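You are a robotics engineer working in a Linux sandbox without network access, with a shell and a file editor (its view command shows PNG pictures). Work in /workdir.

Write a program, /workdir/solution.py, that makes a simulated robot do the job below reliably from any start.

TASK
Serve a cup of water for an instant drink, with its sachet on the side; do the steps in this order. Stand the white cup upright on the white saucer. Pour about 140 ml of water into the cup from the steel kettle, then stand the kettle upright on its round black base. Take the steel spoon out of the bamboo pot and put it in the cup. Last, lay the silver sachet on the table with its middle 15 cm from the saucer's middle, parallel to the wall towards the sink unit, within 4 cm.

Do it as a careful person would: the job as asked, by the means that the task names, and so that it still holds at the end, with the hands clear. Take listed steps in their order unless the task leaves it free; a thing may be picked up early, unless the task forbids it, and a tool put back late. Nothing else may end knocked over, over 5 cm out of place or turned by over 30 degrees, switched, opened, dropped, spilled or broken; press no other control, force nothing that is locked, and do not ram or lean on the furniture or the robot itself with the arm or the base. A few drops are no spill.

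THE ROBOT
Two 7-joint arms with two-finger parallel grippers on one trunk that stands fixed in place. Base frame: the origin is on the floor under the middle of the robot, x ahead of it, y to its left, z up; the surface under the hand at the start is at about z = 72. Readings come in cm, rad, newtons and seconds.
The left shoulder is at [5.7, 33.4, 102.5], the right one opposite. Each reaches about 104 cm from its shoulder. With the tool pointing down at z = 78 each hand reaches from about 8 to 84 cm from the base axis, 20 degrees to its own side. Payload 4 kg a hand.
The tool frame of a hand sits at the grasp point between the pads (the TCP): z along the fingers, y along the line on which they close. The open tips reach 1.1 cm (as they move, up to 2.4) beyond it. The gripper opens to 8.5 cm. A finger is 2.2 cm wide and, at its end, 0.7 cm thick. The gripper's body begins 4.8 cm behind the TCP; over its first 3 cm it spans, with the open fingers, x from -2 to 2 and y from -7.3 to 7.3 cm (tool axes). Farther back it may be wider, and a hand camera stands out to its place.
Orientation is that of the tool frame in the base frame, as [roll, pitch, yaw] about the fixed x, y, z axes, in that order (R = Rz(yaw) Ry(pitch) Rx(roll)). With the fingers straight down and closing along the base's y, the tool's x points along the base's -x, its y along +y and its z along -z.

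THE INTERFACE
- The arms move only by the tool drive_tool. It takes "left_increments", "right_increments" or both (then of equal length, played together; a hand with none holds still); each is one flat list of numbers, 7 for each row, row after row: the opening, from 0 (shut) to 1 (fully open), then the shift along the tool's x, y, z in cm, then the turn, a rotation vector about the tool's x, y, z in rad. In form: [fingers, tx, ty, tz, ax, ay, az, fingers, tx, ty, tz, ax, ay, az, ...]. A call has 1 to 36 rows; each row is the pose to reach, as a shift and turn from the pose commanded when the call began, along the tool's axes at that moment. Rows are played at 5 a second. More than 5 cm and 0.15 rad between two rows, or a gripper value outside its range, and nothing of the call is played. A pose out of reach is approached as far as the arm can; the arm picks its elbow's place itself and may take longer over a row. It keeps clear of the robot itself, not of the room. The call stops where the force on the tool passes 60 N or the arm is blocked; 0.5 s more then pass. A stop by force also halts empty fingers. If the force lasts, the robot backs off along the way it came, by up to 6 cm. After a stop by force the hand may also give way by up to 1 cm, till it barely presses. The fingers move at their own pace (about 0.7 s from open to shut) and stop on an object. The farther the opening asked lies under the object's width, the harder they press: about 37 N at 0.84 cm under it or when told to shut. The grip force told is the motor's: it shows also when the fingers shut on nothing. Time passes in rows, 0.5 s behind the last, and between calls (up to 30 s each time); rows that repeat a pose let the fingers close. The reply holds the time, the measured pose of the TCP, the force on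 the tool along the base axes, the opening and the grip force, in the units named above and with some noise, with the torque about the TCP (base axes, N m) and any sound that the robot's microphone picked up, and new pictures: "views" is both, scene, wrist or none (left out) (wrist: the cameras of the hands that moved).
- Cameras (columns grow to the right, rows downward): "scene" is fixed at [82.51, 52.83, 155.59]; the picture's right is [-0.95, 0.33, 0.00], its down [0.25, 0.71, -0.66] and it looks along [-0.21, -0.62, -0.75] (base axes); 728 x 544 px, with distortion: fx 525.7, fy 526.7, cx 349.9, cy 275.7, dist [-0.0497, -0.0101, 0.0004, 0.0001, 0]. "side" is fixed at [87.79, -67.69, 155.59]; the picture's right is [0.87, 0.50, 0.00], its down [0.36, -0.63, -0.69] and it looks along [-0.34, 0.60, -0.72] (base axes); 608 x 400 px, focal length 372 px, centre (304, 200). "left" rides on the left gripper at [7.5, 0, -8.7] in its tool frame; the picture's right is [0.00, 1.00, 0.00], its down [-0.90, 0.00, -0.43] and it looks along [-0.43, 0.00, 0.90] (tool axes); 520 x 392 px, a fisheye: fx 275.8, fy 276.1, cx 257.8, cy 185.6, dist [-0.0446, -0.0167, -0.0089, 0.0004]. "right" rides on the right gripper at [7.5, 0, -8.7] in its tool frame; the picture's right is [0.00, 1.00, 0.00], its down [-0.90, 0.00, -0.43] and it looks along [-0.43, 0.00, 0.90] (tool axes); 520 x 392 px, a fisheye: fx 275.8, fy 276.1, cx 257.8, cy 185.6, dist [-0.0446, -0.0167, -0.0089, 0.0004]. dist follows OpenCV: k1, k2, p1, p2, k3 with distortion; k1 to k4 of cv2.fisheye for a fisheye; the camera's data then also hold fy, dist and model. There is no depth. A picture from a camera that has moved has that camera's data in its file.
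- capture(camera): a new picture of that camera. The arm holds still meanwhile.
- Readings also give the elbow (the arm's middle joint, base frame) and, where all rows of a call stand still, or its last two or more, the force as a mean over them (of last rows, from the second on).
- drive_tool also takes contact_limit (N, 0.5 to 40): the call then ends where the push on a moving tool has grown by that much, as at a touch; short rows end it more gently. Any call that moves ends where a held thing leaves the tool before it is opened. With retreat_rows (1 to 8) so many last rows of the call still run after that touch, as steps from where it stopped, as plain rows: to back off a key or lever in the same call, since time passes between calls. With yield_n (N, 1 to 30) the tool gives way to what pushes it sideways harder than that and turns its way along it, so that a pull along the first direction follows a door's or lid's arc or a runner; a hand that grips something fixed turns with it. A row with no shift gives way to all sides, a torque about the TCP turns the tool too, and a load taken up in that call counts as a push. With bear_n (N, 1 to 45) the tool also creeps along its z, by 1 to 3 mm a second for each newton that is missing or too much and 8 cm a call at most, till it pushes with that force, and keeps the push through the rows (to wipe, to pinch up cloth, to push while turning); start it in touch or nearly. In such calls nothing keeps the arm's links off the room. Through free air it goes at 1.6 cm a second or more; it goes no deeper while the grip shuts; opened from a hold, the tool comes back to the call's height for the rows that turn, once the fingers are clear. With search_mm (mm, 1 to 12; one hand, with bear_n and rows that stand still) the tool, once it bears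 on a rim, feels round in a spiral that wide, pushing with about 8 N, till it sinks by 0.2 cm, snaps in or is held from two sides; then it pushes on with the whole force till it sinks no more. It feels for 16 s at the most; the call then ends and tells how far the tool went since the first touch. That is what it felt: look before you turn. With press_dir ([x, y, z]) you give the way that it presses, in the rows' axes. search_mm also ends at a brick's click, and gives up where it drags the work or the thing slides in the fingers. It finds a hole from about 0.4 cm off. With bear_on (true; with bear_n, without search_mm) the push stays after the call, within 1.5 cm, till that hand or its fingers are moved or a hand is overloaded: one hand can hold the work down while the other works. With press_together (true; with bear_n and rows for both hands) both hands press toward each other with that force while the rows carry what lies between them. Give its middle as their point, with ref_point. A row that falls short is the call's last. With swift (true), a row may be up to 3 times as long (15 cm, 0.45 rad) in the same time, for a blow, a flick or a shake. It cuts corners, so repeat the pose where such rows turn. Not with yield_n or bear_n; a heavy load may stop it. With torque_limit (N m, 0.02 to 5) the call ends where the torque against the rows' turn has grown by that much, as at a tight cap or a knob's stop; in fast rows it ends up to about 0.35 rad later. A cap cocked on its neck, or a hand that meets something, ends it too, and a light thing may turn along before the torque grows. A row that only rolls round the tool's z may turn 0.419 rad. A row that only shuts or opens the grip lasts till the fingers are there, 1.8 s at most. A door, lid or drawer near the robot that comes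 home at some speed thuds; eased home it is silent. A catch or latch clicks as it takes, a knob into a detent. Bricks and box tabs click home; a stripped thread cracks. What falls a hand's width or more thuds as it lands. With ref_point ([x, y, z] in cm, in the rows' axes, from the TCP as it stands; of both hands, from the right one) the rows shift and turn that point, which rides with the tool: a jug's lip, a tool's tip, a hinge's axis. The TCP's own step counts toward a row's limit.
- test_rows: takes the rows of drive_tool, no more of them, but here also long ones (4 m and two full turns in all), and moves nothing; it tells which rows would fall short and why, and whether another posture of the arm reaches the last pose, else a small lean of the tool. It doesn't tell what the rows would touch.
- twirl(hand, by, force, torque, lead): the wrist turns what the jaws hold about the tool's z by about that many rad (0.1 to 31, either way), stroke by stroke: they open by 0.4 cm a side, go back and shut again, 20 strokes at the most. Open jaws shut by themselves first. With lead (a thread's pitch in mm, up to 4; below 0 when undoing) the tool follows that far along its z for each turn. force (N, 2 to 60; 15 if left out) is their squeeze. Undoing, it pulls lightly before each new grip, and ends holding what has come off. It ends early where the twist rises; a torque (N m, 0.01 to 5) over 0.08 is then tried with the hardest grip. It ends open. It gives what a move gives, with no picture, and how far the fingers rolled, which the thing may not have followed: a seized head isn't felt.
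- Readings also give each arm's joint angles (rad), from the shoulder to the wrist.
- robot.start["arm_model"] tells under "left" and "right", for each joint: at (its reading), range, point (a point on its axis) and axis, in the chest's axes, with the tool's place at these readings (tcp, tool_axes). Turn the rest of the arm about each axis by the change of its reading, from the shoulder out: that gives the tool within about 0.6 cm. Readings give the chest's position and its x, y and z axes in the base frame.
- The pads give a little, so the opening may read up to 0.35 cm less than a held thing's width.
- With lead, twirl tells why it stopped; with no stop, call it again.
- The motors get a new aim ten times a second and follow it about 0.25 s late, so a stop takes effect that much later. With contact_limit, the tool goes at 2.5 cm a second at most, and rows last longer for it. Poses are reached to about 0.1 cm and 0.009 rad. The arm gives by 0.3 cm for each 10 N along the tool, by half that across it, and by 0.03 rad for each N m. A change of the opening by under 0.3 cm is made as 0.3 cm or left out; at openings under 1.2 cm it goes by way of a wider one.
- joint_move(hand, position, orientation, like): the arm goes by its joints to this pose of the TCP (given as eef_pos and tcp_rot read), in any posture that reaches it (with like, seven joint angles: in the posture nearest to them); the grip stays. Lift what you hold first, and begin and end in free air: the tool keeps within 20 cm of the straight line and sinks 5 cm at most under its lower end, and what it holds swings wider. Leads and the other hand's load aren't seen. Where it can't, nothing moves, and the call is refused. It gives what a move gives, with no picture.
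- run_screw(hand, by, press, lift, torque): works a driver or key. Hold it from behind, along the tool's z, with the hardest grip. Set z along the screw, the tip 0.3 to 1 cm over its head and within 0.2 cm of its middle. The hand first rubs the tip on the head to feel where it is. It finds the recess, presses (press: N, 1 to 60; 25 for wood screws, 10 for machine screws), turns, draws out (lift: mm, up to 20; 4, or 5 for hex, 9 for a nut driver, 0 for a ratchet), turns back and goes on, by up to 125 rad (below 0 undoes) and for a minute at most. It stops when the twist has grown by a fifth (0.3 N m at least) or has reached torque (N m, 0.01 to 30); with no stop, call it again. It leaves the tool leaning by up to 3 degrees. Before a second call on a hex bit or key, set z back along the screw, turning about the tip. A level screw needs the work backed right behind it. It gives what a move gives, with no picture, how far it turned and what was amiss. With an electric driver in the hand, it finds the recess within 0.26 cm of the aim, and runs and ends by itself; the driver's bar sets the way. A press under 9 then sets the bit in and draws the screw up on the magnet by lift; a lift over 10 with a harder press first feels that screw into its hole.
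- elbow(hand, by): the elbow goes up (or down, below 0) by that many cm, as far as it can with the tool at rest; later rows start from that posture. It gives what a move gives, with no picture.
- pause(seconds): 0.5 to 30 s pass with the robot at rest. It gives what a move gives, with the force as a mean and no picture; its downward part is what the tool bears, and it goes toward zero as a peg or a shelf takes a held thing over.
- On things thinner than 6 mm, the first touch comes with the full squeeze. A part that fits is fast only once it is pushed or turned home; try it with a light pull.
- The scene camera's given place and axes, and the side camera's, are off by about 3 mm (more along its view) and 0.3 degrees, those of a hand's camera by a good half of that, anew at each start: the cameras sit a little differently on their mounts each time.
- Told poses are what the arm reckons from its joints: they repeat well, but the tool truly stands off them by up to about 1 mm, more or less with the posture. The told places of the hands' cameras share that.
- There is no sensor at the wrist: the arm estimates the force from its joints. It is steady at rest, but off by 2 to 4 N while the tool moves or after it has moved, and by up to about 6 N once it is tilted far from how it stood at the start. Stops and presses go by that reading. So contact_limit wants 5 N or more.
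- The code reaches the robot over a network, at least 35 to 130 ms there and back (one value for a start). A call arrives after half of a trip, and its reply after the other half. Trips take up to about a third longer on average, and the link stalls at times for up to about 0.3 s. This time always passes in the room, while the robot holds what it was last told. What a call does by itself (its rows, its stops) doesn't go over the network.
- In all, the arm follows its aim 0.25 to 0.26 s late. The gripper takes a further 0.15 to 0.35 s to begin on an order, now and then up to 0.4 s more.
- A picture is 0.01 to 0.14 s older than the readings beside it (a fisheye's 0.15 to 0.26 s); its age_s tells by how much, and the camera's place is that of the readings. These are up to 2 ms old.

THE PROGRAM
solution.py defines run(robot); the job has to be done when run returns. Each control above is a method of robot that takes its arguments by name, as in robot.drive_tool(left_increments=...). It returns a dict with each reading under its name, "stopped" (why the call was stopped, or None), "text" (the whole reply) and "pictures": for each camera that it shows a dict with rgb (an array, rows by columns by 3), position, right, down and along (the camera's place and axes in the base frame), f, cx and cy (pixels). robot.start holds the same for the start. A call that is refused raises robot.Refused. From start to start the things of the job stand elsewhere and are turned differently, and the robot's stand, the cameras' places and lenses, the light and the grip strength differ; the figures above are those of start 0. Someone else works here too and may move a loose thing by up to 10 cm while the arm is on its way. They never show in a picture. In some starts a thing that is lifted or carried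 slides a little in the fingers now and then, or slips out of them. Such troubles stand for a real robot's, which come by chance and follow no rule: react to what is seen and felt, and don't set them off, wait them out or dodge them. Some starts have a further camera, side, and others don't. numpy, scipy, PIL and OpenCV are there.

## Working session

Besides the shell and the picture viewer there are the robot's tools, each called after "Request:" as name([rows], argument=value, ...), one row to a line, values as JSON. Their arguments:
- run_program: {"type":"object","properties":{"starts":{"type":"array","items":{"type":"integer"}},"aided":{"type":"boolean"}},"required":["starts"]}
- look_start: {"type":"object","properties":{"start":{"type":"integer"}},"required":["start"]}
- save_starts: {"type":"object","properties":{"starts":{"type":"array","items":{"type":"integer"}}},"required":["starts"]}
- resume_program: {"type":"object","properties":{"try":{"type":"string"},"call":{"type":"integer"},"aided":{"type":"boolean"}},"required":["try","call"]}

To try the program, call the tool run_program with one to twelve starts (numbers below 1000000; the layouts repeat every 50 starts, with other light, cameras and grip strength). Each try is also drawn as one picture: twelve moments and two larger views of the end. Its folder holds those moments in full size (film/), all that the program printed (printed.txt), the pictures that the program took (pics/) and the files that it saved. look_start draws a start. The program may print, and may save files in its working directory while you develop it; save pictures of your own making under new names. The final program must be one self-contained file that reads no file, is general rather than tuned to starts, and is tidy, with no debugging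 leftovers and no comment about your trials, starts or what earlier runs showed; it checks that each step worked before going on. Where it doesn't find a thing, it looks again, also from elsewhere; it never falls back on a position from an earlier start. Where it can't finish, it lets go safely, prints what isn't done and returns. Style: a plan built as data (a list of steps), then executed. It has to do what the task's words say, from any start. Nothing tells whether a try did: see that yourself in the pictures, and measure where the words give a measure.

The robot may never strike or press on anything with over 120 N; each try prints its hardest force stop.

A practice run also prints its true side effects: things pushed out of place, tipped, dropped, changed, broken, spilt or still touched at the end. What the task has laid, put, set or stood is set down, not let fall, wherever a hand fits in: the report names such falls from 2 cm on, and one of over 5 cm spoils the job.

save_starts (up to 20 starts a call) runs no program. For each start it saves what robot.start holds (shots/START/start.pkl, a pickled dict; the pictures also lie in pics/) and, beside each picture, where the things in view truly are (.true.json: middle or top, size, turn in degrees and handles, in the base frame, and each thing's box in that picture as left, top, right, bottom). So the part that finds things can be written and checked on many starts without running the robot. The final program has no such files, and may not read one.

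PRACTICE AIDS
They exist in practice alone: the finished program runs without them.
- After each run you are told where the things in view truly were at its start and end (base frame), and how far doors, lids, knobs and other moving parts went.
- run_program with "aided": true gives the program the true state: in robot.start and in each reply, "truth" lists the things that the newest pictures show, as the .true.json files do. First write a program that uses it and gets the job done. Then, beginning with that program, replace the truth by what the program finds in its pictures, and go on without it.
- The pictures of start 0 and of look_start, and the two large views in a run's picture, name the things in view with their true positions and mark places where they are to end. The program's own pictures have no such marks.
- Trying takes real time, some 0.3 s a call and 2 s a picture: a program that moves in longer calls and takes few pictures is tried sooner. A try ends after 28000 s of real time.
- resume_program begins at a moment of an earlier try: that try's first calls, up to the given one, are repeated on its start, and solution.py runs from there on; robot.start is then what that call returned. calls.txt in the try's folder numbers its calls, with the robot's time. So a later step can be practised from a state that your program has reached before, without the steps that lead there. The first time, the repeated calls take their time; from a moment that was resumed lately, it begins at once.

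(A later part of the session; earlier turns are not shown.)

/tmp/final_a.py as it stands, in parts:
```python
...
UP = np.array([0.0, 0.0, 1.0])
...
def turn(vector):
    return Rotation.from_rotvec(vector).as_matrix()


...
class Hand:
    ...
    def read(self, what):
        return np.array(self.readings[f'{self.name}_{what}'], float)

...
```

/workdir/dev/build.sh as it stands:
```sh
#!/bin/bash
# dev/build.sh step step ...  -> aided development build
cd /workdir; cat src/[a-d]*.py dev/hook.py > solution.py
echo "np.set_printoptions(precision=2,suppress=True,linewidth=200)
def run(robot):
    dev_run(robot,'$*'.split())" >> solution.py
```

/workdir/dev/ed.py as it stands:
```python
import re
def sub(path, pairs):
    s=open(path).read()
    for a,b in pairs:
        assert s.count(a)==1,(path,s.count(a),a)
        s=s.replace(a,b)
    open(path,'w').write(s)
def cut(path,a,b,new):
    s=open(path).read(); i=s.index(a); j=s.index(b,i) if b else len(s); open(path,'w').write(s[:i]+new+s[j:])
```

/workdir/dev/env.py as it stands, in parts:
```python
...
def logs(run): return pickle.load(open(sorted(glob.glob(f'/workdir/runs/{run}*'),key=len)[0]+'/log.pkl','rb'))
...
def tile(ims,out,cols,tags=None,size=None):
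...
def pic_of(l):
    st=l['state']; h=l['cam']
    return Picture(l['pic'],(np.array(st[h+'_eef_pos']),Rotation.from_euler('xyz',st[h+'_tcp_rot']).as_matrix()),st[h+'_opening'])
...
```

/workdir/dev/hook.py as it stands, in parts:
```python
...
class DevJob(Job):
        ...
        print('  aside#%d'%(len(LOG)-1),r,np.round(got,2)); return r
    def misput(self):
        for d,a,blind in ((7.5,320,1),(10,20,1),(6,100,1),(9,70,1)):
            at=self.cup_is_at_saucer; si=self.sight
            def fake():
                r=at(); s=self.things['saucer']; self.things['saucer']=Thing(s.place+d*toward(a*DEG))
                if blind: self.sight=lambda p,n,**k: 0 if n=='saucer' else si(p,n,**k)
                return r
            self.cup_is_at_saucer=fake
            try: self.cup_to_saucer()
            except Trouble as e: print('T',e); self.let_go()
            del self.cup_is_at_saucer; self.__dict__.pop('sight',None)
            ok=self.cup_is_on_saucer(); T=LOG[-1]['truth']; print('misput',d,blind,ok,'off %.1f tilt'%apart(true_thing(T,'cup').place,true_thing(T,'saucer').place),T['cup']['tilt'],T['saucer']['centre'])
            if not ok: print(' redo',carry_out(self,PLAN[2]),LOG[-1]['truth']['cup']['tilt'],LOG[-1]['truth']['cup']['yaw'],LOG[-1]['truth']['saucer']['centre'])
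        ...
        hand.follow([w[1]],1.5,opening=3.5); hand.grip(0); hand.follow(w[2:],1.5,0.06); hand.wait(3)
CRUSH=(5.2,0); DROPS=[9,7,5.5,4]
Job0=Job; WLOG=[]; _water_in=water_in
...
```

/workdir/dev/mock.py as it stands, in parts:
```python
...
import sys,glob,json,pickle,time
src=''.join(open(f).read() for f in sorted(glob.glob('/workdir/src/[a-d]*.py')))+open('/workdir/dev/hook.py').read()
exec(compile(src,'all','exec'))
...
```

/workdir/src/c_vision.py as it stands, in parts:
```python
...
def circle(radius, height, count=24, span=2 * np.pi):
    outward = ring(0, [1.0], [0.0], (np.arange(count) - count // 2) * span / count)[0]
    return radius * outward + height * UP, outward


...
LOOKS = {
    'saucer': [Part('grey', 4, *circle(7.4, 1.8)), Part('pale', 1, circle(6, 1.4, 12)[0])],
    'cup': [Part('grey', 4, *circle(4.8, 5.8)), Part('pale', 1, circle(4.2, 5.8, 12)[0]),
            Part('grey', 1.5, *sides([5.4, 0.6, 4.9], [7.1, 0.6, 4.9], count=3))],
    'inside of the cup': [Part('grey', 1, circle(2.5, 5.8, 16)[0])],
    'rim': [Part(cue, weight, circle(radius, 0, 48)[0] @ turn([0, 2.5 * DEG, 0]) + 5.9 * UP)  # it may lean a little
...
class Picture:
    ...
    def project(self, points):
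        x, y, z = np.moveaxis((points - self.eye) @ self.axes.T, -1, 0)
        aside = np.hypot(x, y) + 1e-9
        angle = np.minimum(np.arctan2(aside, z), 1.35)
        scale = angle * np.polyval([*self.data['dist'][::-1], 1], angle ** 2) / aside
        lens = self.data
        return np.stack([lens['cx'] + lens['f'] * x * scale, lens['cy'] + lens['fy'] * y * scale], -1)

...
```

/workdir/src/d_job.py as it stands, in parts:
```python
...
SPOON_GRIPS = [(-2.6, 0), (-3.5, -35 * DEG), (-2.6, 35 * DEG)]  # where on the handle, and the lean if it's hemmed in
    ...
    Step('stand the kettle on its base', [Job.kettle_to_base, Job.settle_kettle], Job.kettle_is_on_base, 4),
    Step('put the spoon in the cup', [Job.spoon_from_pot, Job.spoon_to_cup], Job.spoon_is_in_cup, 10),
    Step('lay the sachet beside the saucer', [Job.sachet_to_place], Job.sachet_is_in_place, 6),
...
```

```bash
cd /workdir && export OMP_NUM_THREADS=1 && cat > /tmp/e.py <<'E'
import sys; sys.path.insert(0,'/workdir/dev')
from ed import *
H='/workdir/dev/hook.py'
sub(H,[("    def misput(self):",'''    def leant(self): self.cycle=[int(abs(self.things['cup'].place[0])*3)%2]
    def spoon_to_cup(self):
        if hasattr(self,'cycle'): self.cycle[0]+=1; SPOON_GRIPS[:]=[GRIPS0[1+self.cycle[0]%2]]; print('  grip',SPOON_GRIPS[0][0],end='')
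        Job0.spoon_to_cup(self)
    def misput(self):'''),("DROPS=[9,7,5.5,4]","DROPS=[7,5.5]; GRIPS0=list(SPOON_GRIPS)")])
E
python3 /tmp/e.py; time python3 dev/mock.py '[16,3,7,20,22,13]' 0 2 leant 5 2>&1 | tail -12;  dev/build.sh 0 2 dropper leant 5 withdraw; sed -i 's/Job.spoon_is_in_cup, 10)/Job.spoon_is_in_cup, 5)/' solution.py
```

```text
Trouble while trying to put the spoon in the cup: the left arm finds no clear way.
120 300   aside#-1 True [1]
sim 109 (jm 23) cpu 5 kettle -15
3: 300 300 90 60 240 300 300   grip -2.6300 330 22 180 sim 117 (jm 27) cpu 4 kettle -133
7: 330 270 30 210 210 90 90   grip -3.5240 120 385 30 sim 119 (jm 24) cpu 4 kettle 44
20: 60 150 90 300 90 150 150   grip -3.590 330   DIAG left ways 40 finite 40 ranked 0 reachable 0 None
Trouble while trying to put the spoon in the cup: the left arm finds no clear way.
90 90   aside#-1 True [1]
sim 121 (jm 37) cpu 5 kettle -93
22: 150 270 30 30 30 90 90   grip -3.590 330 374 0 sim 118 (jm 28) cpu 4 kettle -149
13: 300 90 240 210 240 270 270   grip -2.6120 120 380 180 sim 116 (jm 22) cpu 5 kettle -170
bad []
real	0m26.669s
user	0m24.838s
sys	0m1.724s
```

Request:
run_program(starts=[0,1,3,4,17,25], aided=true)

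```text
start 0: the program ran to its end; ended at 242 s after 183 calls; force stops 0; side effects: none; picture: runs/046_start0/film.png
truly, at the start (base frame, cm): cup middle [64.8, 25.8, 75.0], turned 114.0 degrees; saucer middle [48.3, 7.2, 72.9], turned -90.0 degrees; electric kettle middle [49.8, -36.2, 82.9], turned -114.0 degrees; kettle base top [95.8, -25.8, 73.6], turned 162.0 degrees; spoon middle [78.7, 21.1, 79.9], turned 142.0 degrees; drink sachet middle [80.5, 3.9, 72.5], turned -63.0 degrees; pale worktable top top [77.7, -9.0, 72.0], turned -90.0 degrees; kettle lid middle [51.2, -33.0, 92.6], turned to -0.0 degrees (shut 0.0, open 78.0); kettle switch middle [46.8, -42.7, 93.7], turned to 0.0 degrees (shut 0.0, open 14.0)
truly, at the end (base frame, cm): cup middle [48.3, 8.4, 75.5], turned 115.0 degrees; saucer middle [48.3, 7.2, 72.9], turned -90.0 degrees; electric kettle middle [49.8, -36.2, 82.9], turned -114.0 degrees; kettle base top [95.8, -25.8, 73.6], turned 162.0 degrees; spoon middle [52.8, 8.9, 78.1], turned -160.0 degrees; drink sachet middle [80.5, 3.9, 72.5], turned -63.0 degrees; pale worktable top top [77.7, -9.0, 72.0], turned -90.0 degrees; kettle switch middle [46.8, -42.7, 93.7], turned to 0.0 degrees (shut 0.0, open 14.0); kettle lid middle [51.2, -33.0, 92.6], turned to -0.0 degrees (shut 0.0, open 78.0)
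truly, parts that move: kettle lid turns from 0 (shut) to 78 (open) degrees: -0 at the start, -0 to -0 on the way, -0 at the end; kettle switch turns from 0 (shut) to 14 (open) degrees: 0 at the start, 0 to 0 on the way, 0 at the end
  see#10 saucer off 0.1 sc 0.40 err 0.2 0
  grip -3.5  rim#16 True [0.3  0.31 0.  ]
Trouble while trying to put the spoon in the cup: the left arm finds no clear way.
  grip -2.6  held#26 spoon 0.48 err 0.2
Trouble while trying to put the spoon in the cup: the spoon seems to have moved.
  grip -3.5  rim#33 True [0.03 0.4  0.  ]
Trouble while trying to put the spoon in the cup: the left arm finds no clear way.
  grip -2.6  rim#41 True [0.12 0.4  0.  ]
  held#43 spoon 0.47 err 0.3
  lean 35 g1.07  DROP at 2.8: (array([3.9, 1.4, 6.1]), -160.0, 36)
Trouble while trying to put the spoon in the cup: dropped.
  aside#47 True [1.]

start 1: the program ran to its end; ended at 431 s after 290 calls; force stops 0; side effects: none; picture: runs/046_start1/film.png
truly, at the start (base frame, cm): cup middle [54.5, 38.1, 75.0], turned 6.0 degrees; saucer middle [42.6, -7.7, 72.9], turned -90.0 degrees; electric kettle middle [47.4, -40.3, 82.9], turned -30.0 degrees; kettle base top [90.6, -21.6, 73.6], turned -114.0 degrees; spoon middle [73.7, 16.1, 79.9], turned 142.0 degrees; drink sachet middle [63.4, 0.7, 72.5], turned -41.0 degrees; pale worktable top top [72.7, -14.0, 72.0], turned -90.0 degrees; kettle lid middle [44.4, -38.6, 92.6], turned to -0.0 degrees (shut 0.0, open 78.0); kettle switch middle [53.6, -43.8, 93.7], turned to 0.0 degrees (shut 0.0, open 14.0)
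truly, at the end (base frame, cm): cup middle [44.0, -7.9, 75.5], turned 5.0 degrees; saucer middle [42.6, -7.7, 72.9], turned -90.0 degrees; electric kettle middle [47.4, -40.3, 82.9], turned -30.0 degrees; kettle base top [90.6, -21.6, 73.6], turned -114.0 degrees; spoon middle [45.9, 4.9, 73.0], turned -96.0 degrees; drink sachet middle [63.4, 0.7, 72.5], turned -41.0 degrees; pale worktable top top [72.7, -14.0, 72.0], turned -90.0 degrees; kettle lid middle [44.4, -38.6, 92.6], turned to -0.0 degrees (shut 0.0, open 78.0); kettle switch middle [53.6, -43.8, 93.7], turned to 0.0 degrees (shut 0.0, open 14.0); tear strip middle [66.1, 3.8, 72.5], turned -41.0 degrees; bamboo pot middle [75.0, 15.0, 77.0], turned -90.0 degrees
truly, parts that move: kettle lid turns from 0 (shut) to 78 (open) degrees: -0 at the start, -0 to -0 on the way, -0 at the end; kettle switch turns from 0 (shut) to 14 (open) degrees: 0 at the start, 0 to 0 on the way, 0 at the end
  see#10 saucer off 0.1 sc 0.41 err 0.3 0
Trouble while trying to put the spoon in the cup: left hand: stopped in row 5 (left hand): the held thing left the tool; the commanded pose is now the measured one.
  see#18 leaning spoon off 3.3 sc 0.78 err 1.7 1
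  see#19 leaning spoon off 1.4 sc 0.69 err 2.2 15
  grip -3.5  lean 35 g1.25  DROP at 5.5: (array([ 4.2, 14.1,  0.9]), -94.0, 170)
Trouble while trying to put the spoon in the cup: dropped.
  aside#29 False [0.07 0.26]
  grip -2.6  see#39 spoon off inf sc 0.52 err 54.8 82
  see#40 spoon off inf sc 0.48 err 62.9 11
  held#46 spoon 0.42 err 0.3
Trouble while trying to put the spoon in the cup: the spoon seems to have moved.
  grip -3.5  lean 35 g1.22  DROP at 4.7: (array([ 3.1, 12.7,  1. ]), -96.0, 170)
Trouble while trying to put the spoon in the cup: dropped.
  see#57 stirring spoon off inf sc 0.43 err -1.0 0
  grip -2.6  see#68 spoon off inf sc 0.35 err 11.4 2
Trouble while trying to put the spoon in the cup: the left arm finds no clear way.
  see#70 stirring spoon off 0.8 sc 0.53 err -1.0 0
  aside#73 False [0.04 0.16]
TROUBLE in 5 step failed

start 3: the program ran to its end; ended at 253 s after 181 calls; force stops 0; side effects: none; picture: runs/046_start3/film.png
truly, at the start (base frame, cm): cup middle [41.3, 23.9, 75.0], turned -113.0 degrees; saucer middle [64.1, 1.2, 72.9], turned -90.0 degrees; electric kettle middle [53.2, -31.2, 82.9], turned -133.0 degrees; kettle base top [93.4, -20.4, 73.6], turned 103.0 degrees; spoon middle [73.7, 21.1, 79.9], turned 142.0 degrees; drink sachet middle [70.8, -22.2, 72.5], turned 100.0 degrees; pale worktable top top [72.7, -9.0, 72.0], turned -90.0 degrees; kettle lid middle [55.6, -28.6, 92.6], turned to -0.0 degrees (shut 0.0, open 78.0); kettle switch middle [48.3, -36.4, 93.7], turned to 0.0 degrees (shut 0.0, open 14.0); bamboo pot middle [75.0, 20.0, 77.0], turned -90.0 degrees; tear strip middle [66.8, -22.9, 72.5], turned 100.0 degrees
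truly, at the end (base frame, cm): cup middle [63.4, -0.2, 75.5], turned -115.0 degrees; saucer middle [64.1, 1.2, 72.9], turned -90.0 degrees; electric kettle middle [53.2, -31.2, 82.9], turned -133.0 degrees; kettle base top [93.4, -20.4, 73.6], turned 103.0 degrees; spoon middle [70.4, 6.6, 76.8], turned -141.0 degrees; drink sachet middle [70.8, -22.2, 72.5], turned 100.0 degrees; pale worktable top top [72.7, -9.0, 72.0], turned -90.0 degrees; kettle switch middle [48.3, -36.4, 93.7], turned to 0.0 degrees (shut 0.0, open 14.0); kettle lid middle [55.6, -28.6, 92.6], turned to -0.0 degrees (shut 0.0, open 78.0)
truly, parts that move: kettle lid turns from 0 (shut) to 78 (open) degrees: -0 at the start, -0 to -0 on the way, -0 at the end; kettle switch turns from 0 (shut) to 14 (open) degrees: 0 at the start, 0 to 0 on the way, 0 at the end
  see#10 saucer off 0.1 sc 0.45 err 0.1 0
  grip -3.5Trouble while trying to put the spoon in the cup: the left arm finds no clear way.
  grip -2.6  held#26 spoon 0.44 err 0.1
Trouble while trying to put the spoon in the cup: the spoon seems to have moved.
  grip -3.5Trouble while trying to put the spoon in the cup: the left arm finds no clear way.
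  grip -2.6  held#43 spoon 0.44 err 0.1
  lean 35 g1.08  DROP at 3.4: (array([6.3, 5.6, 4.8]), -141.0, 28)
Trouble while trying to put the spoon in the cup: dropped.
  see#45 stirring spoon off 1.5 sc 0.56 err -1.0 0
  aside#47 True [0.54]

start 4: the program ran to its end; ended at 316 s after 247 calls; force stops 0; side effects: none; picture: runs/046_start4/film.png
truly, at the start (base frame, cm): cup middle [46.8, 34.2, 75.0], turned 92.0 degrees; saucer middle [52.5, 3.0, 72.9], turned -90.0 degrees; electric kettle middle [55.2, -33.5, 82.9], turned 53.0 degrees; kettle base top [93.8, -36.9, 73.6], turned -9.0 degrees; spoon middle [73.7, 16.1, 79.9], turned 142.0 degrees; drink sachet middle [94.5, 0.2, 72.5], turned 166.0 degrees; pale worktable top top [72.7, -14.0, 72.0], turned -90.0 degrees; kettle switch middle [59.5, -27.8, 93.7], turned to 0.0 degrees (shut 0.0, open 14.0); kettle lid middle [53.0, -36.3, 92.6], turned to -0.0 degrees (shut 0.0, open 78.0); bamboo pot middle [75.0, 15.0, 77.0], turned -90.0 degrees
truly, at the end (base frame, cm): cup middle [52.3, 4.2, 75.5], turned 90.0 degrees; saucer middle [52.5, 3.0, 72.9], turned -90.0 degrees; electric kettle middle [55.2, -33.5, 82.9], turned 53.0 degrees; kettle base top [93.8, -36.9, 73.6], turned -9.0 degrees; spoon middle [60.1, 12.1, 72.7], turned 149.0 degrees; drink sachet middle [94.5, 0.2, 72.5], turned 166.0 degrees; pale worktable top top [72.7, -14.0, 72.0], turned -90.0 degrees; kettle lid middle [53.0, -36.3, 92.6], turned to -0.0 degrees (shut 0.0, open 78.0); kettle switch middle [59.5, -27.8, 93.7], turned to 0.0 degrees (shut 0.0, open 14.0); bamboo pot middle [75.0, 15.0, 77.0], turned -90.0 degrees
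truly, parts that move: kettle switch turns from 0 (shut) to 14 (open) degrees: 0 at the start, 0 to 0 on the way, 0 at the end; kettle lid turns from 0 (shut) to 78 (open) degrees: -0 at the start, -0 to -0 on the way, -0 at the end
  see#10 saucer off 0.3 sc 0.47 err 0.3 0
  grip -2.6  held#18 spoon 0.48 err 0.3
Trouble while trying to put the spoon in the cup: the spoon seems to have moved.
  grip -3.5Trouble while trying to put the spoon in the cup: the left fingers closed to 0.0 cm.
  grip -2.6  see#35 spoon off 5.7 sc 0.96 err 0.1 0
  held#37 spoon 0.47 err 0.3
Trouble while trying to put the spoon in the cup: the spoon seems to have moved.
  grip -3.5  lean 35 g1.15  DROP at 5.5: (array([7.8, 9.3, 0.7]), 149.0, 7)
Trouble while trying to put the spoon in the cup: dropped.
  grip -2.6  held#60 spoon 0.48 err 0.4
Trouble while trying to put the spoon in the cup: the spoon seems to have moved.
TROUBLE in 5 step failed

start 17: the program ran to its end; ended at 241 s after 195 calls; force stops 0; side effects: none; picture: runs/046_start17/film.png
truly, at the start (base frame, cm): cup middle [42.5, 12.6, 75.0], turned 39.0 degrees; saucer middle [64.3, 3.2, 72.9], turned -90.0 degrees; electric kettle middle [60.7, -40.2, 82.9], turned -100.0 degrees; kettle base top [89.3, -18.4, 73.6], turned -74.0 degrees; spoon middle [73.7, 21.1, 79.9], turned 142.0 degrees; drink sachet middle [85.8, 4.0, 72.5], turned 122.0 degrees; pale worktable top top [72.7, -9.0, 72.0], turned -90.0 degrees; kettle lid middle [61.2, -36.8, 92.6], turned to -0.0 degrees (shut 0.0, open 78.0); kettle switch middle [59.5, -47.3, 93.7], turned to 0.0 degrees (shut 0.0, open 14.0)
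truly, at the end (base frame, cm): cup middle [65.6, 4.0, 75.5], turned 41.0 degrees; saucer middle [64.3, 3.2, 72.9], turned -90.0 degrees; electric kettle middle [60.7, -40.2, 82.9], turned -100.0 degrees; kettle base top [89.3, -18.4, 73.6], turned -74.0 degrees; spoon middle [71.2, 26.5, 72.7], turned 173.0 degrees; drink sachet middle [85.8, 4.0, 72.5], turned 122.0 degrees; pale worktable top top [72.7, -9.0, 72.0], turned -90.0 degrees; kettle switch middle [59.5, -47.3, 93.7], turned to 0.0 degrees (shut 0.0, open 14.0); bamboo pot middle [75.1, 19.9, 77.0], turned -90.0 degrees; kettle lid middle [61.2, -36.8, 92.6], turned to -0.0 degrees (shut 0.0, open 78.0); tear strip middle [82.3, 1.8, 72.5], turned 122.0 degrees
truly, parts that move: kettle lid turns from 0 (shut) to 78 (open) degrees: -0 at the start, -0 to -0 on the way, -0 at the end; kettle switch turns from 0 (shut) to 14 (open) degrees: 0 at the start, 0 to 0 on the way, 0 at the end
  see#10 saucer off 0.2 sc 0.52 err 0.2 0
Trouble while trying to put the spoon in the cup: left hand: stopped in row 5 (left hand): the held thing left the tool; the commanded pose is now the measured one.
  see#19 leaning spoon off 3.0 sc 0.59 err 5.1 64
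  grip -3.5  see#26 spoon off 11.9 sc 0.95 err 0.1 0
Trouble while trying to put the spoon in the cup: the left arm finds no clear way.
  grip -2.6Trouble while trying to put the spoon in the cup: the left arm finds no clear way.
  grip -3.5Trouble while trying to put the spoon in the cup: the left arm finds no clear way.
  grip -2.6Trouble while trying to put the spoon in the cup: the left arm finds no clear way.
TROUBLE in 5 step failed

start 25: the program ran to its end; ended at 240 s after 170 calls; force stops 0; side effects: none; picture: runs/046_start25/film.png
truly, at the start (base frame, cm): cup middle [42.5, 37.9, 75.0], turned -165.0 degrees; saucer middle [44.9, 9.5, 72.9], turned -90.0 degrees; electric kettle middle [56.9, -24.5, 82.9], turned -14.0 degrees; kettle base top [91.5, -12.2, 73.6], turned 121.0 degrees; spoon middle [73.7, 26.1, 79.9], turned 142.0 degrees; drink sachet middle [84.5, 27.1, 72.5], turned 18.0 degrees; pale worktable top top [72.7, -4.0, 72.0], turned -90.0 degrees; kettle lid middle [53.5, -23.6, 92.6], turned to -0.0 degrees (shut 0.0, open 78.0); kettle switch middle [63.8, -26.2, 93.7], turned to 0.0 degrees (shut 0.0, open 14.0); bamboo pot middle [75.0, 25.0, 77.0], turned -90.0 degrees
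truly, at the end (base frame, cm): cup middle [43.6, 9.1, 75.5], turned -163.0 degrees; saucer middle [44.9, 9.5, 72.9], turned -90.0 degrees; electric kettle middle [56.9, -24.5, 82.9], turned -14.0 degrees; kettle base top [91.5, -12.2, 73.6], turned 121.0 degrees; spoon middle [46.4, 11.3, 78.6], turned -120.0 degrees; drink sachet middle [84.5, 27.1, 72.5], turned 18.0 degrees; pale worktable top top [72.7, -4.0, 72.0], turned -90.0 degrees; kettle lid middle [53.5, -23.6, 92.6], turned to -0.0 degrees (shut 0.0, open 78.0); kettle switch middle [63.8, -26.2, 93.7], turned to 0.0 degrees (shut 0.0, open 14.0); kitchen scale tare button middle [68.4, -70.5, 73.9], slid to -0.0 (shut 0.0, open 0.2)
truly, parts that move: kettle lid turns from 0 (shut) to 78 (open) degrees: -0 at the start, -0 to -0 on the way, -0 at the end; kettle switch turns from 0 (shut) to 14 (open) degrees: 0 at the start, 0 to 0 on the way, 0 at the end; kitchen scale tare button slides from 0 (shut) to 2 (open) mm: -0 at the start, -0 to -0 on the way, -0 at the end
  see#10 saucer off 0.2 sc 0.47 err 0.3 0
Trouble while trying to put the spoon in the cup: left hand: stopped in row 10 (left hand): the held thing left the tool; the commanded pose is now the measured one.
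  grip -2.6  held#27 spoon 0.47 err 0.2
Trouble while trying to put the spoon in the cup: the spoon seems to have moved.
  grip -3.5  rim#34 True [0.31 0.3  0.  ]
  lean 35 g1.19  DROP at 3.1: (array([1.3, 1.6, 6.6]), -120.0, 5)
Trouble while trying to put the spoon in the cup: dropped.
  see#38 stirring spoon off 2.0 sc 0.75 err -1.0 0
  aside#41 True [0.36 0.7 ]
```

```bash
cd /workdir && export OMP_NUM_THREADS=1 && cat > /tmp/t6.py <<'E'
exec(open('/workdir/dev/env.py').read())
ims=[];tags=[]
for r,idx in (('046_start1',(19,39,40,45,57,68,69)),('046_start3',(47,)),('046_start25',(41,)),('046_start17',(19,26,27))):
    L=logs(r)
    for i in idx:
        l=L[i]; im=np.clip(l['pic']['rgb']*1.3,0,255).astype(np.uint8).copy()
        if l['tag']=='spoon' and 'spoon' in l.get('things',{}):
            pl,h=l['things']['spoon']; p=pic_of(l)
            for part in LOOKS['spoon']:
                for u in p.project(pl+part.points@turn(h*UP).T): cv2.circle(im,tuple(u.astype(int)),1,(255,0,0),-1)
        ims.append(im); tags.append(f'{r[9:]}#{i} '+l['tag'])
tile(ims,'/tmp/v.png',4,tags,(390,294))
E
python3 /tmp/t6.py
```

```text
(no output)
```

View /tmp/v.png

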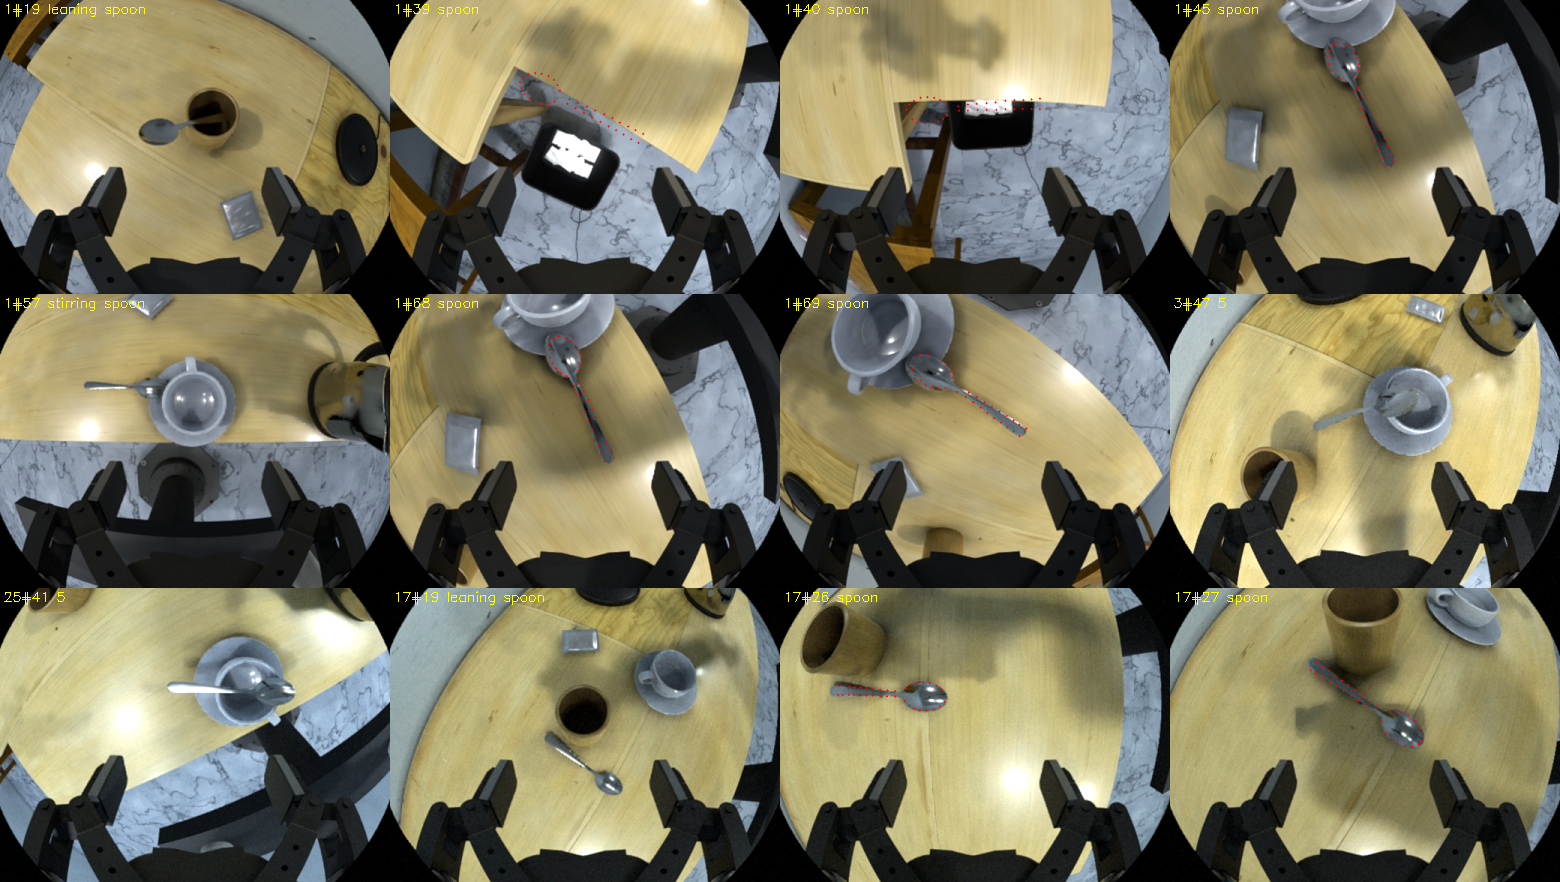

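```bash
cd /workdir; wc -l src/*.py
```

```text
   85 src/a_geometry.py
  321 src/b_arms.py
  207 src/c_vision.py
  799 src/d_job.py
 1412 total
```

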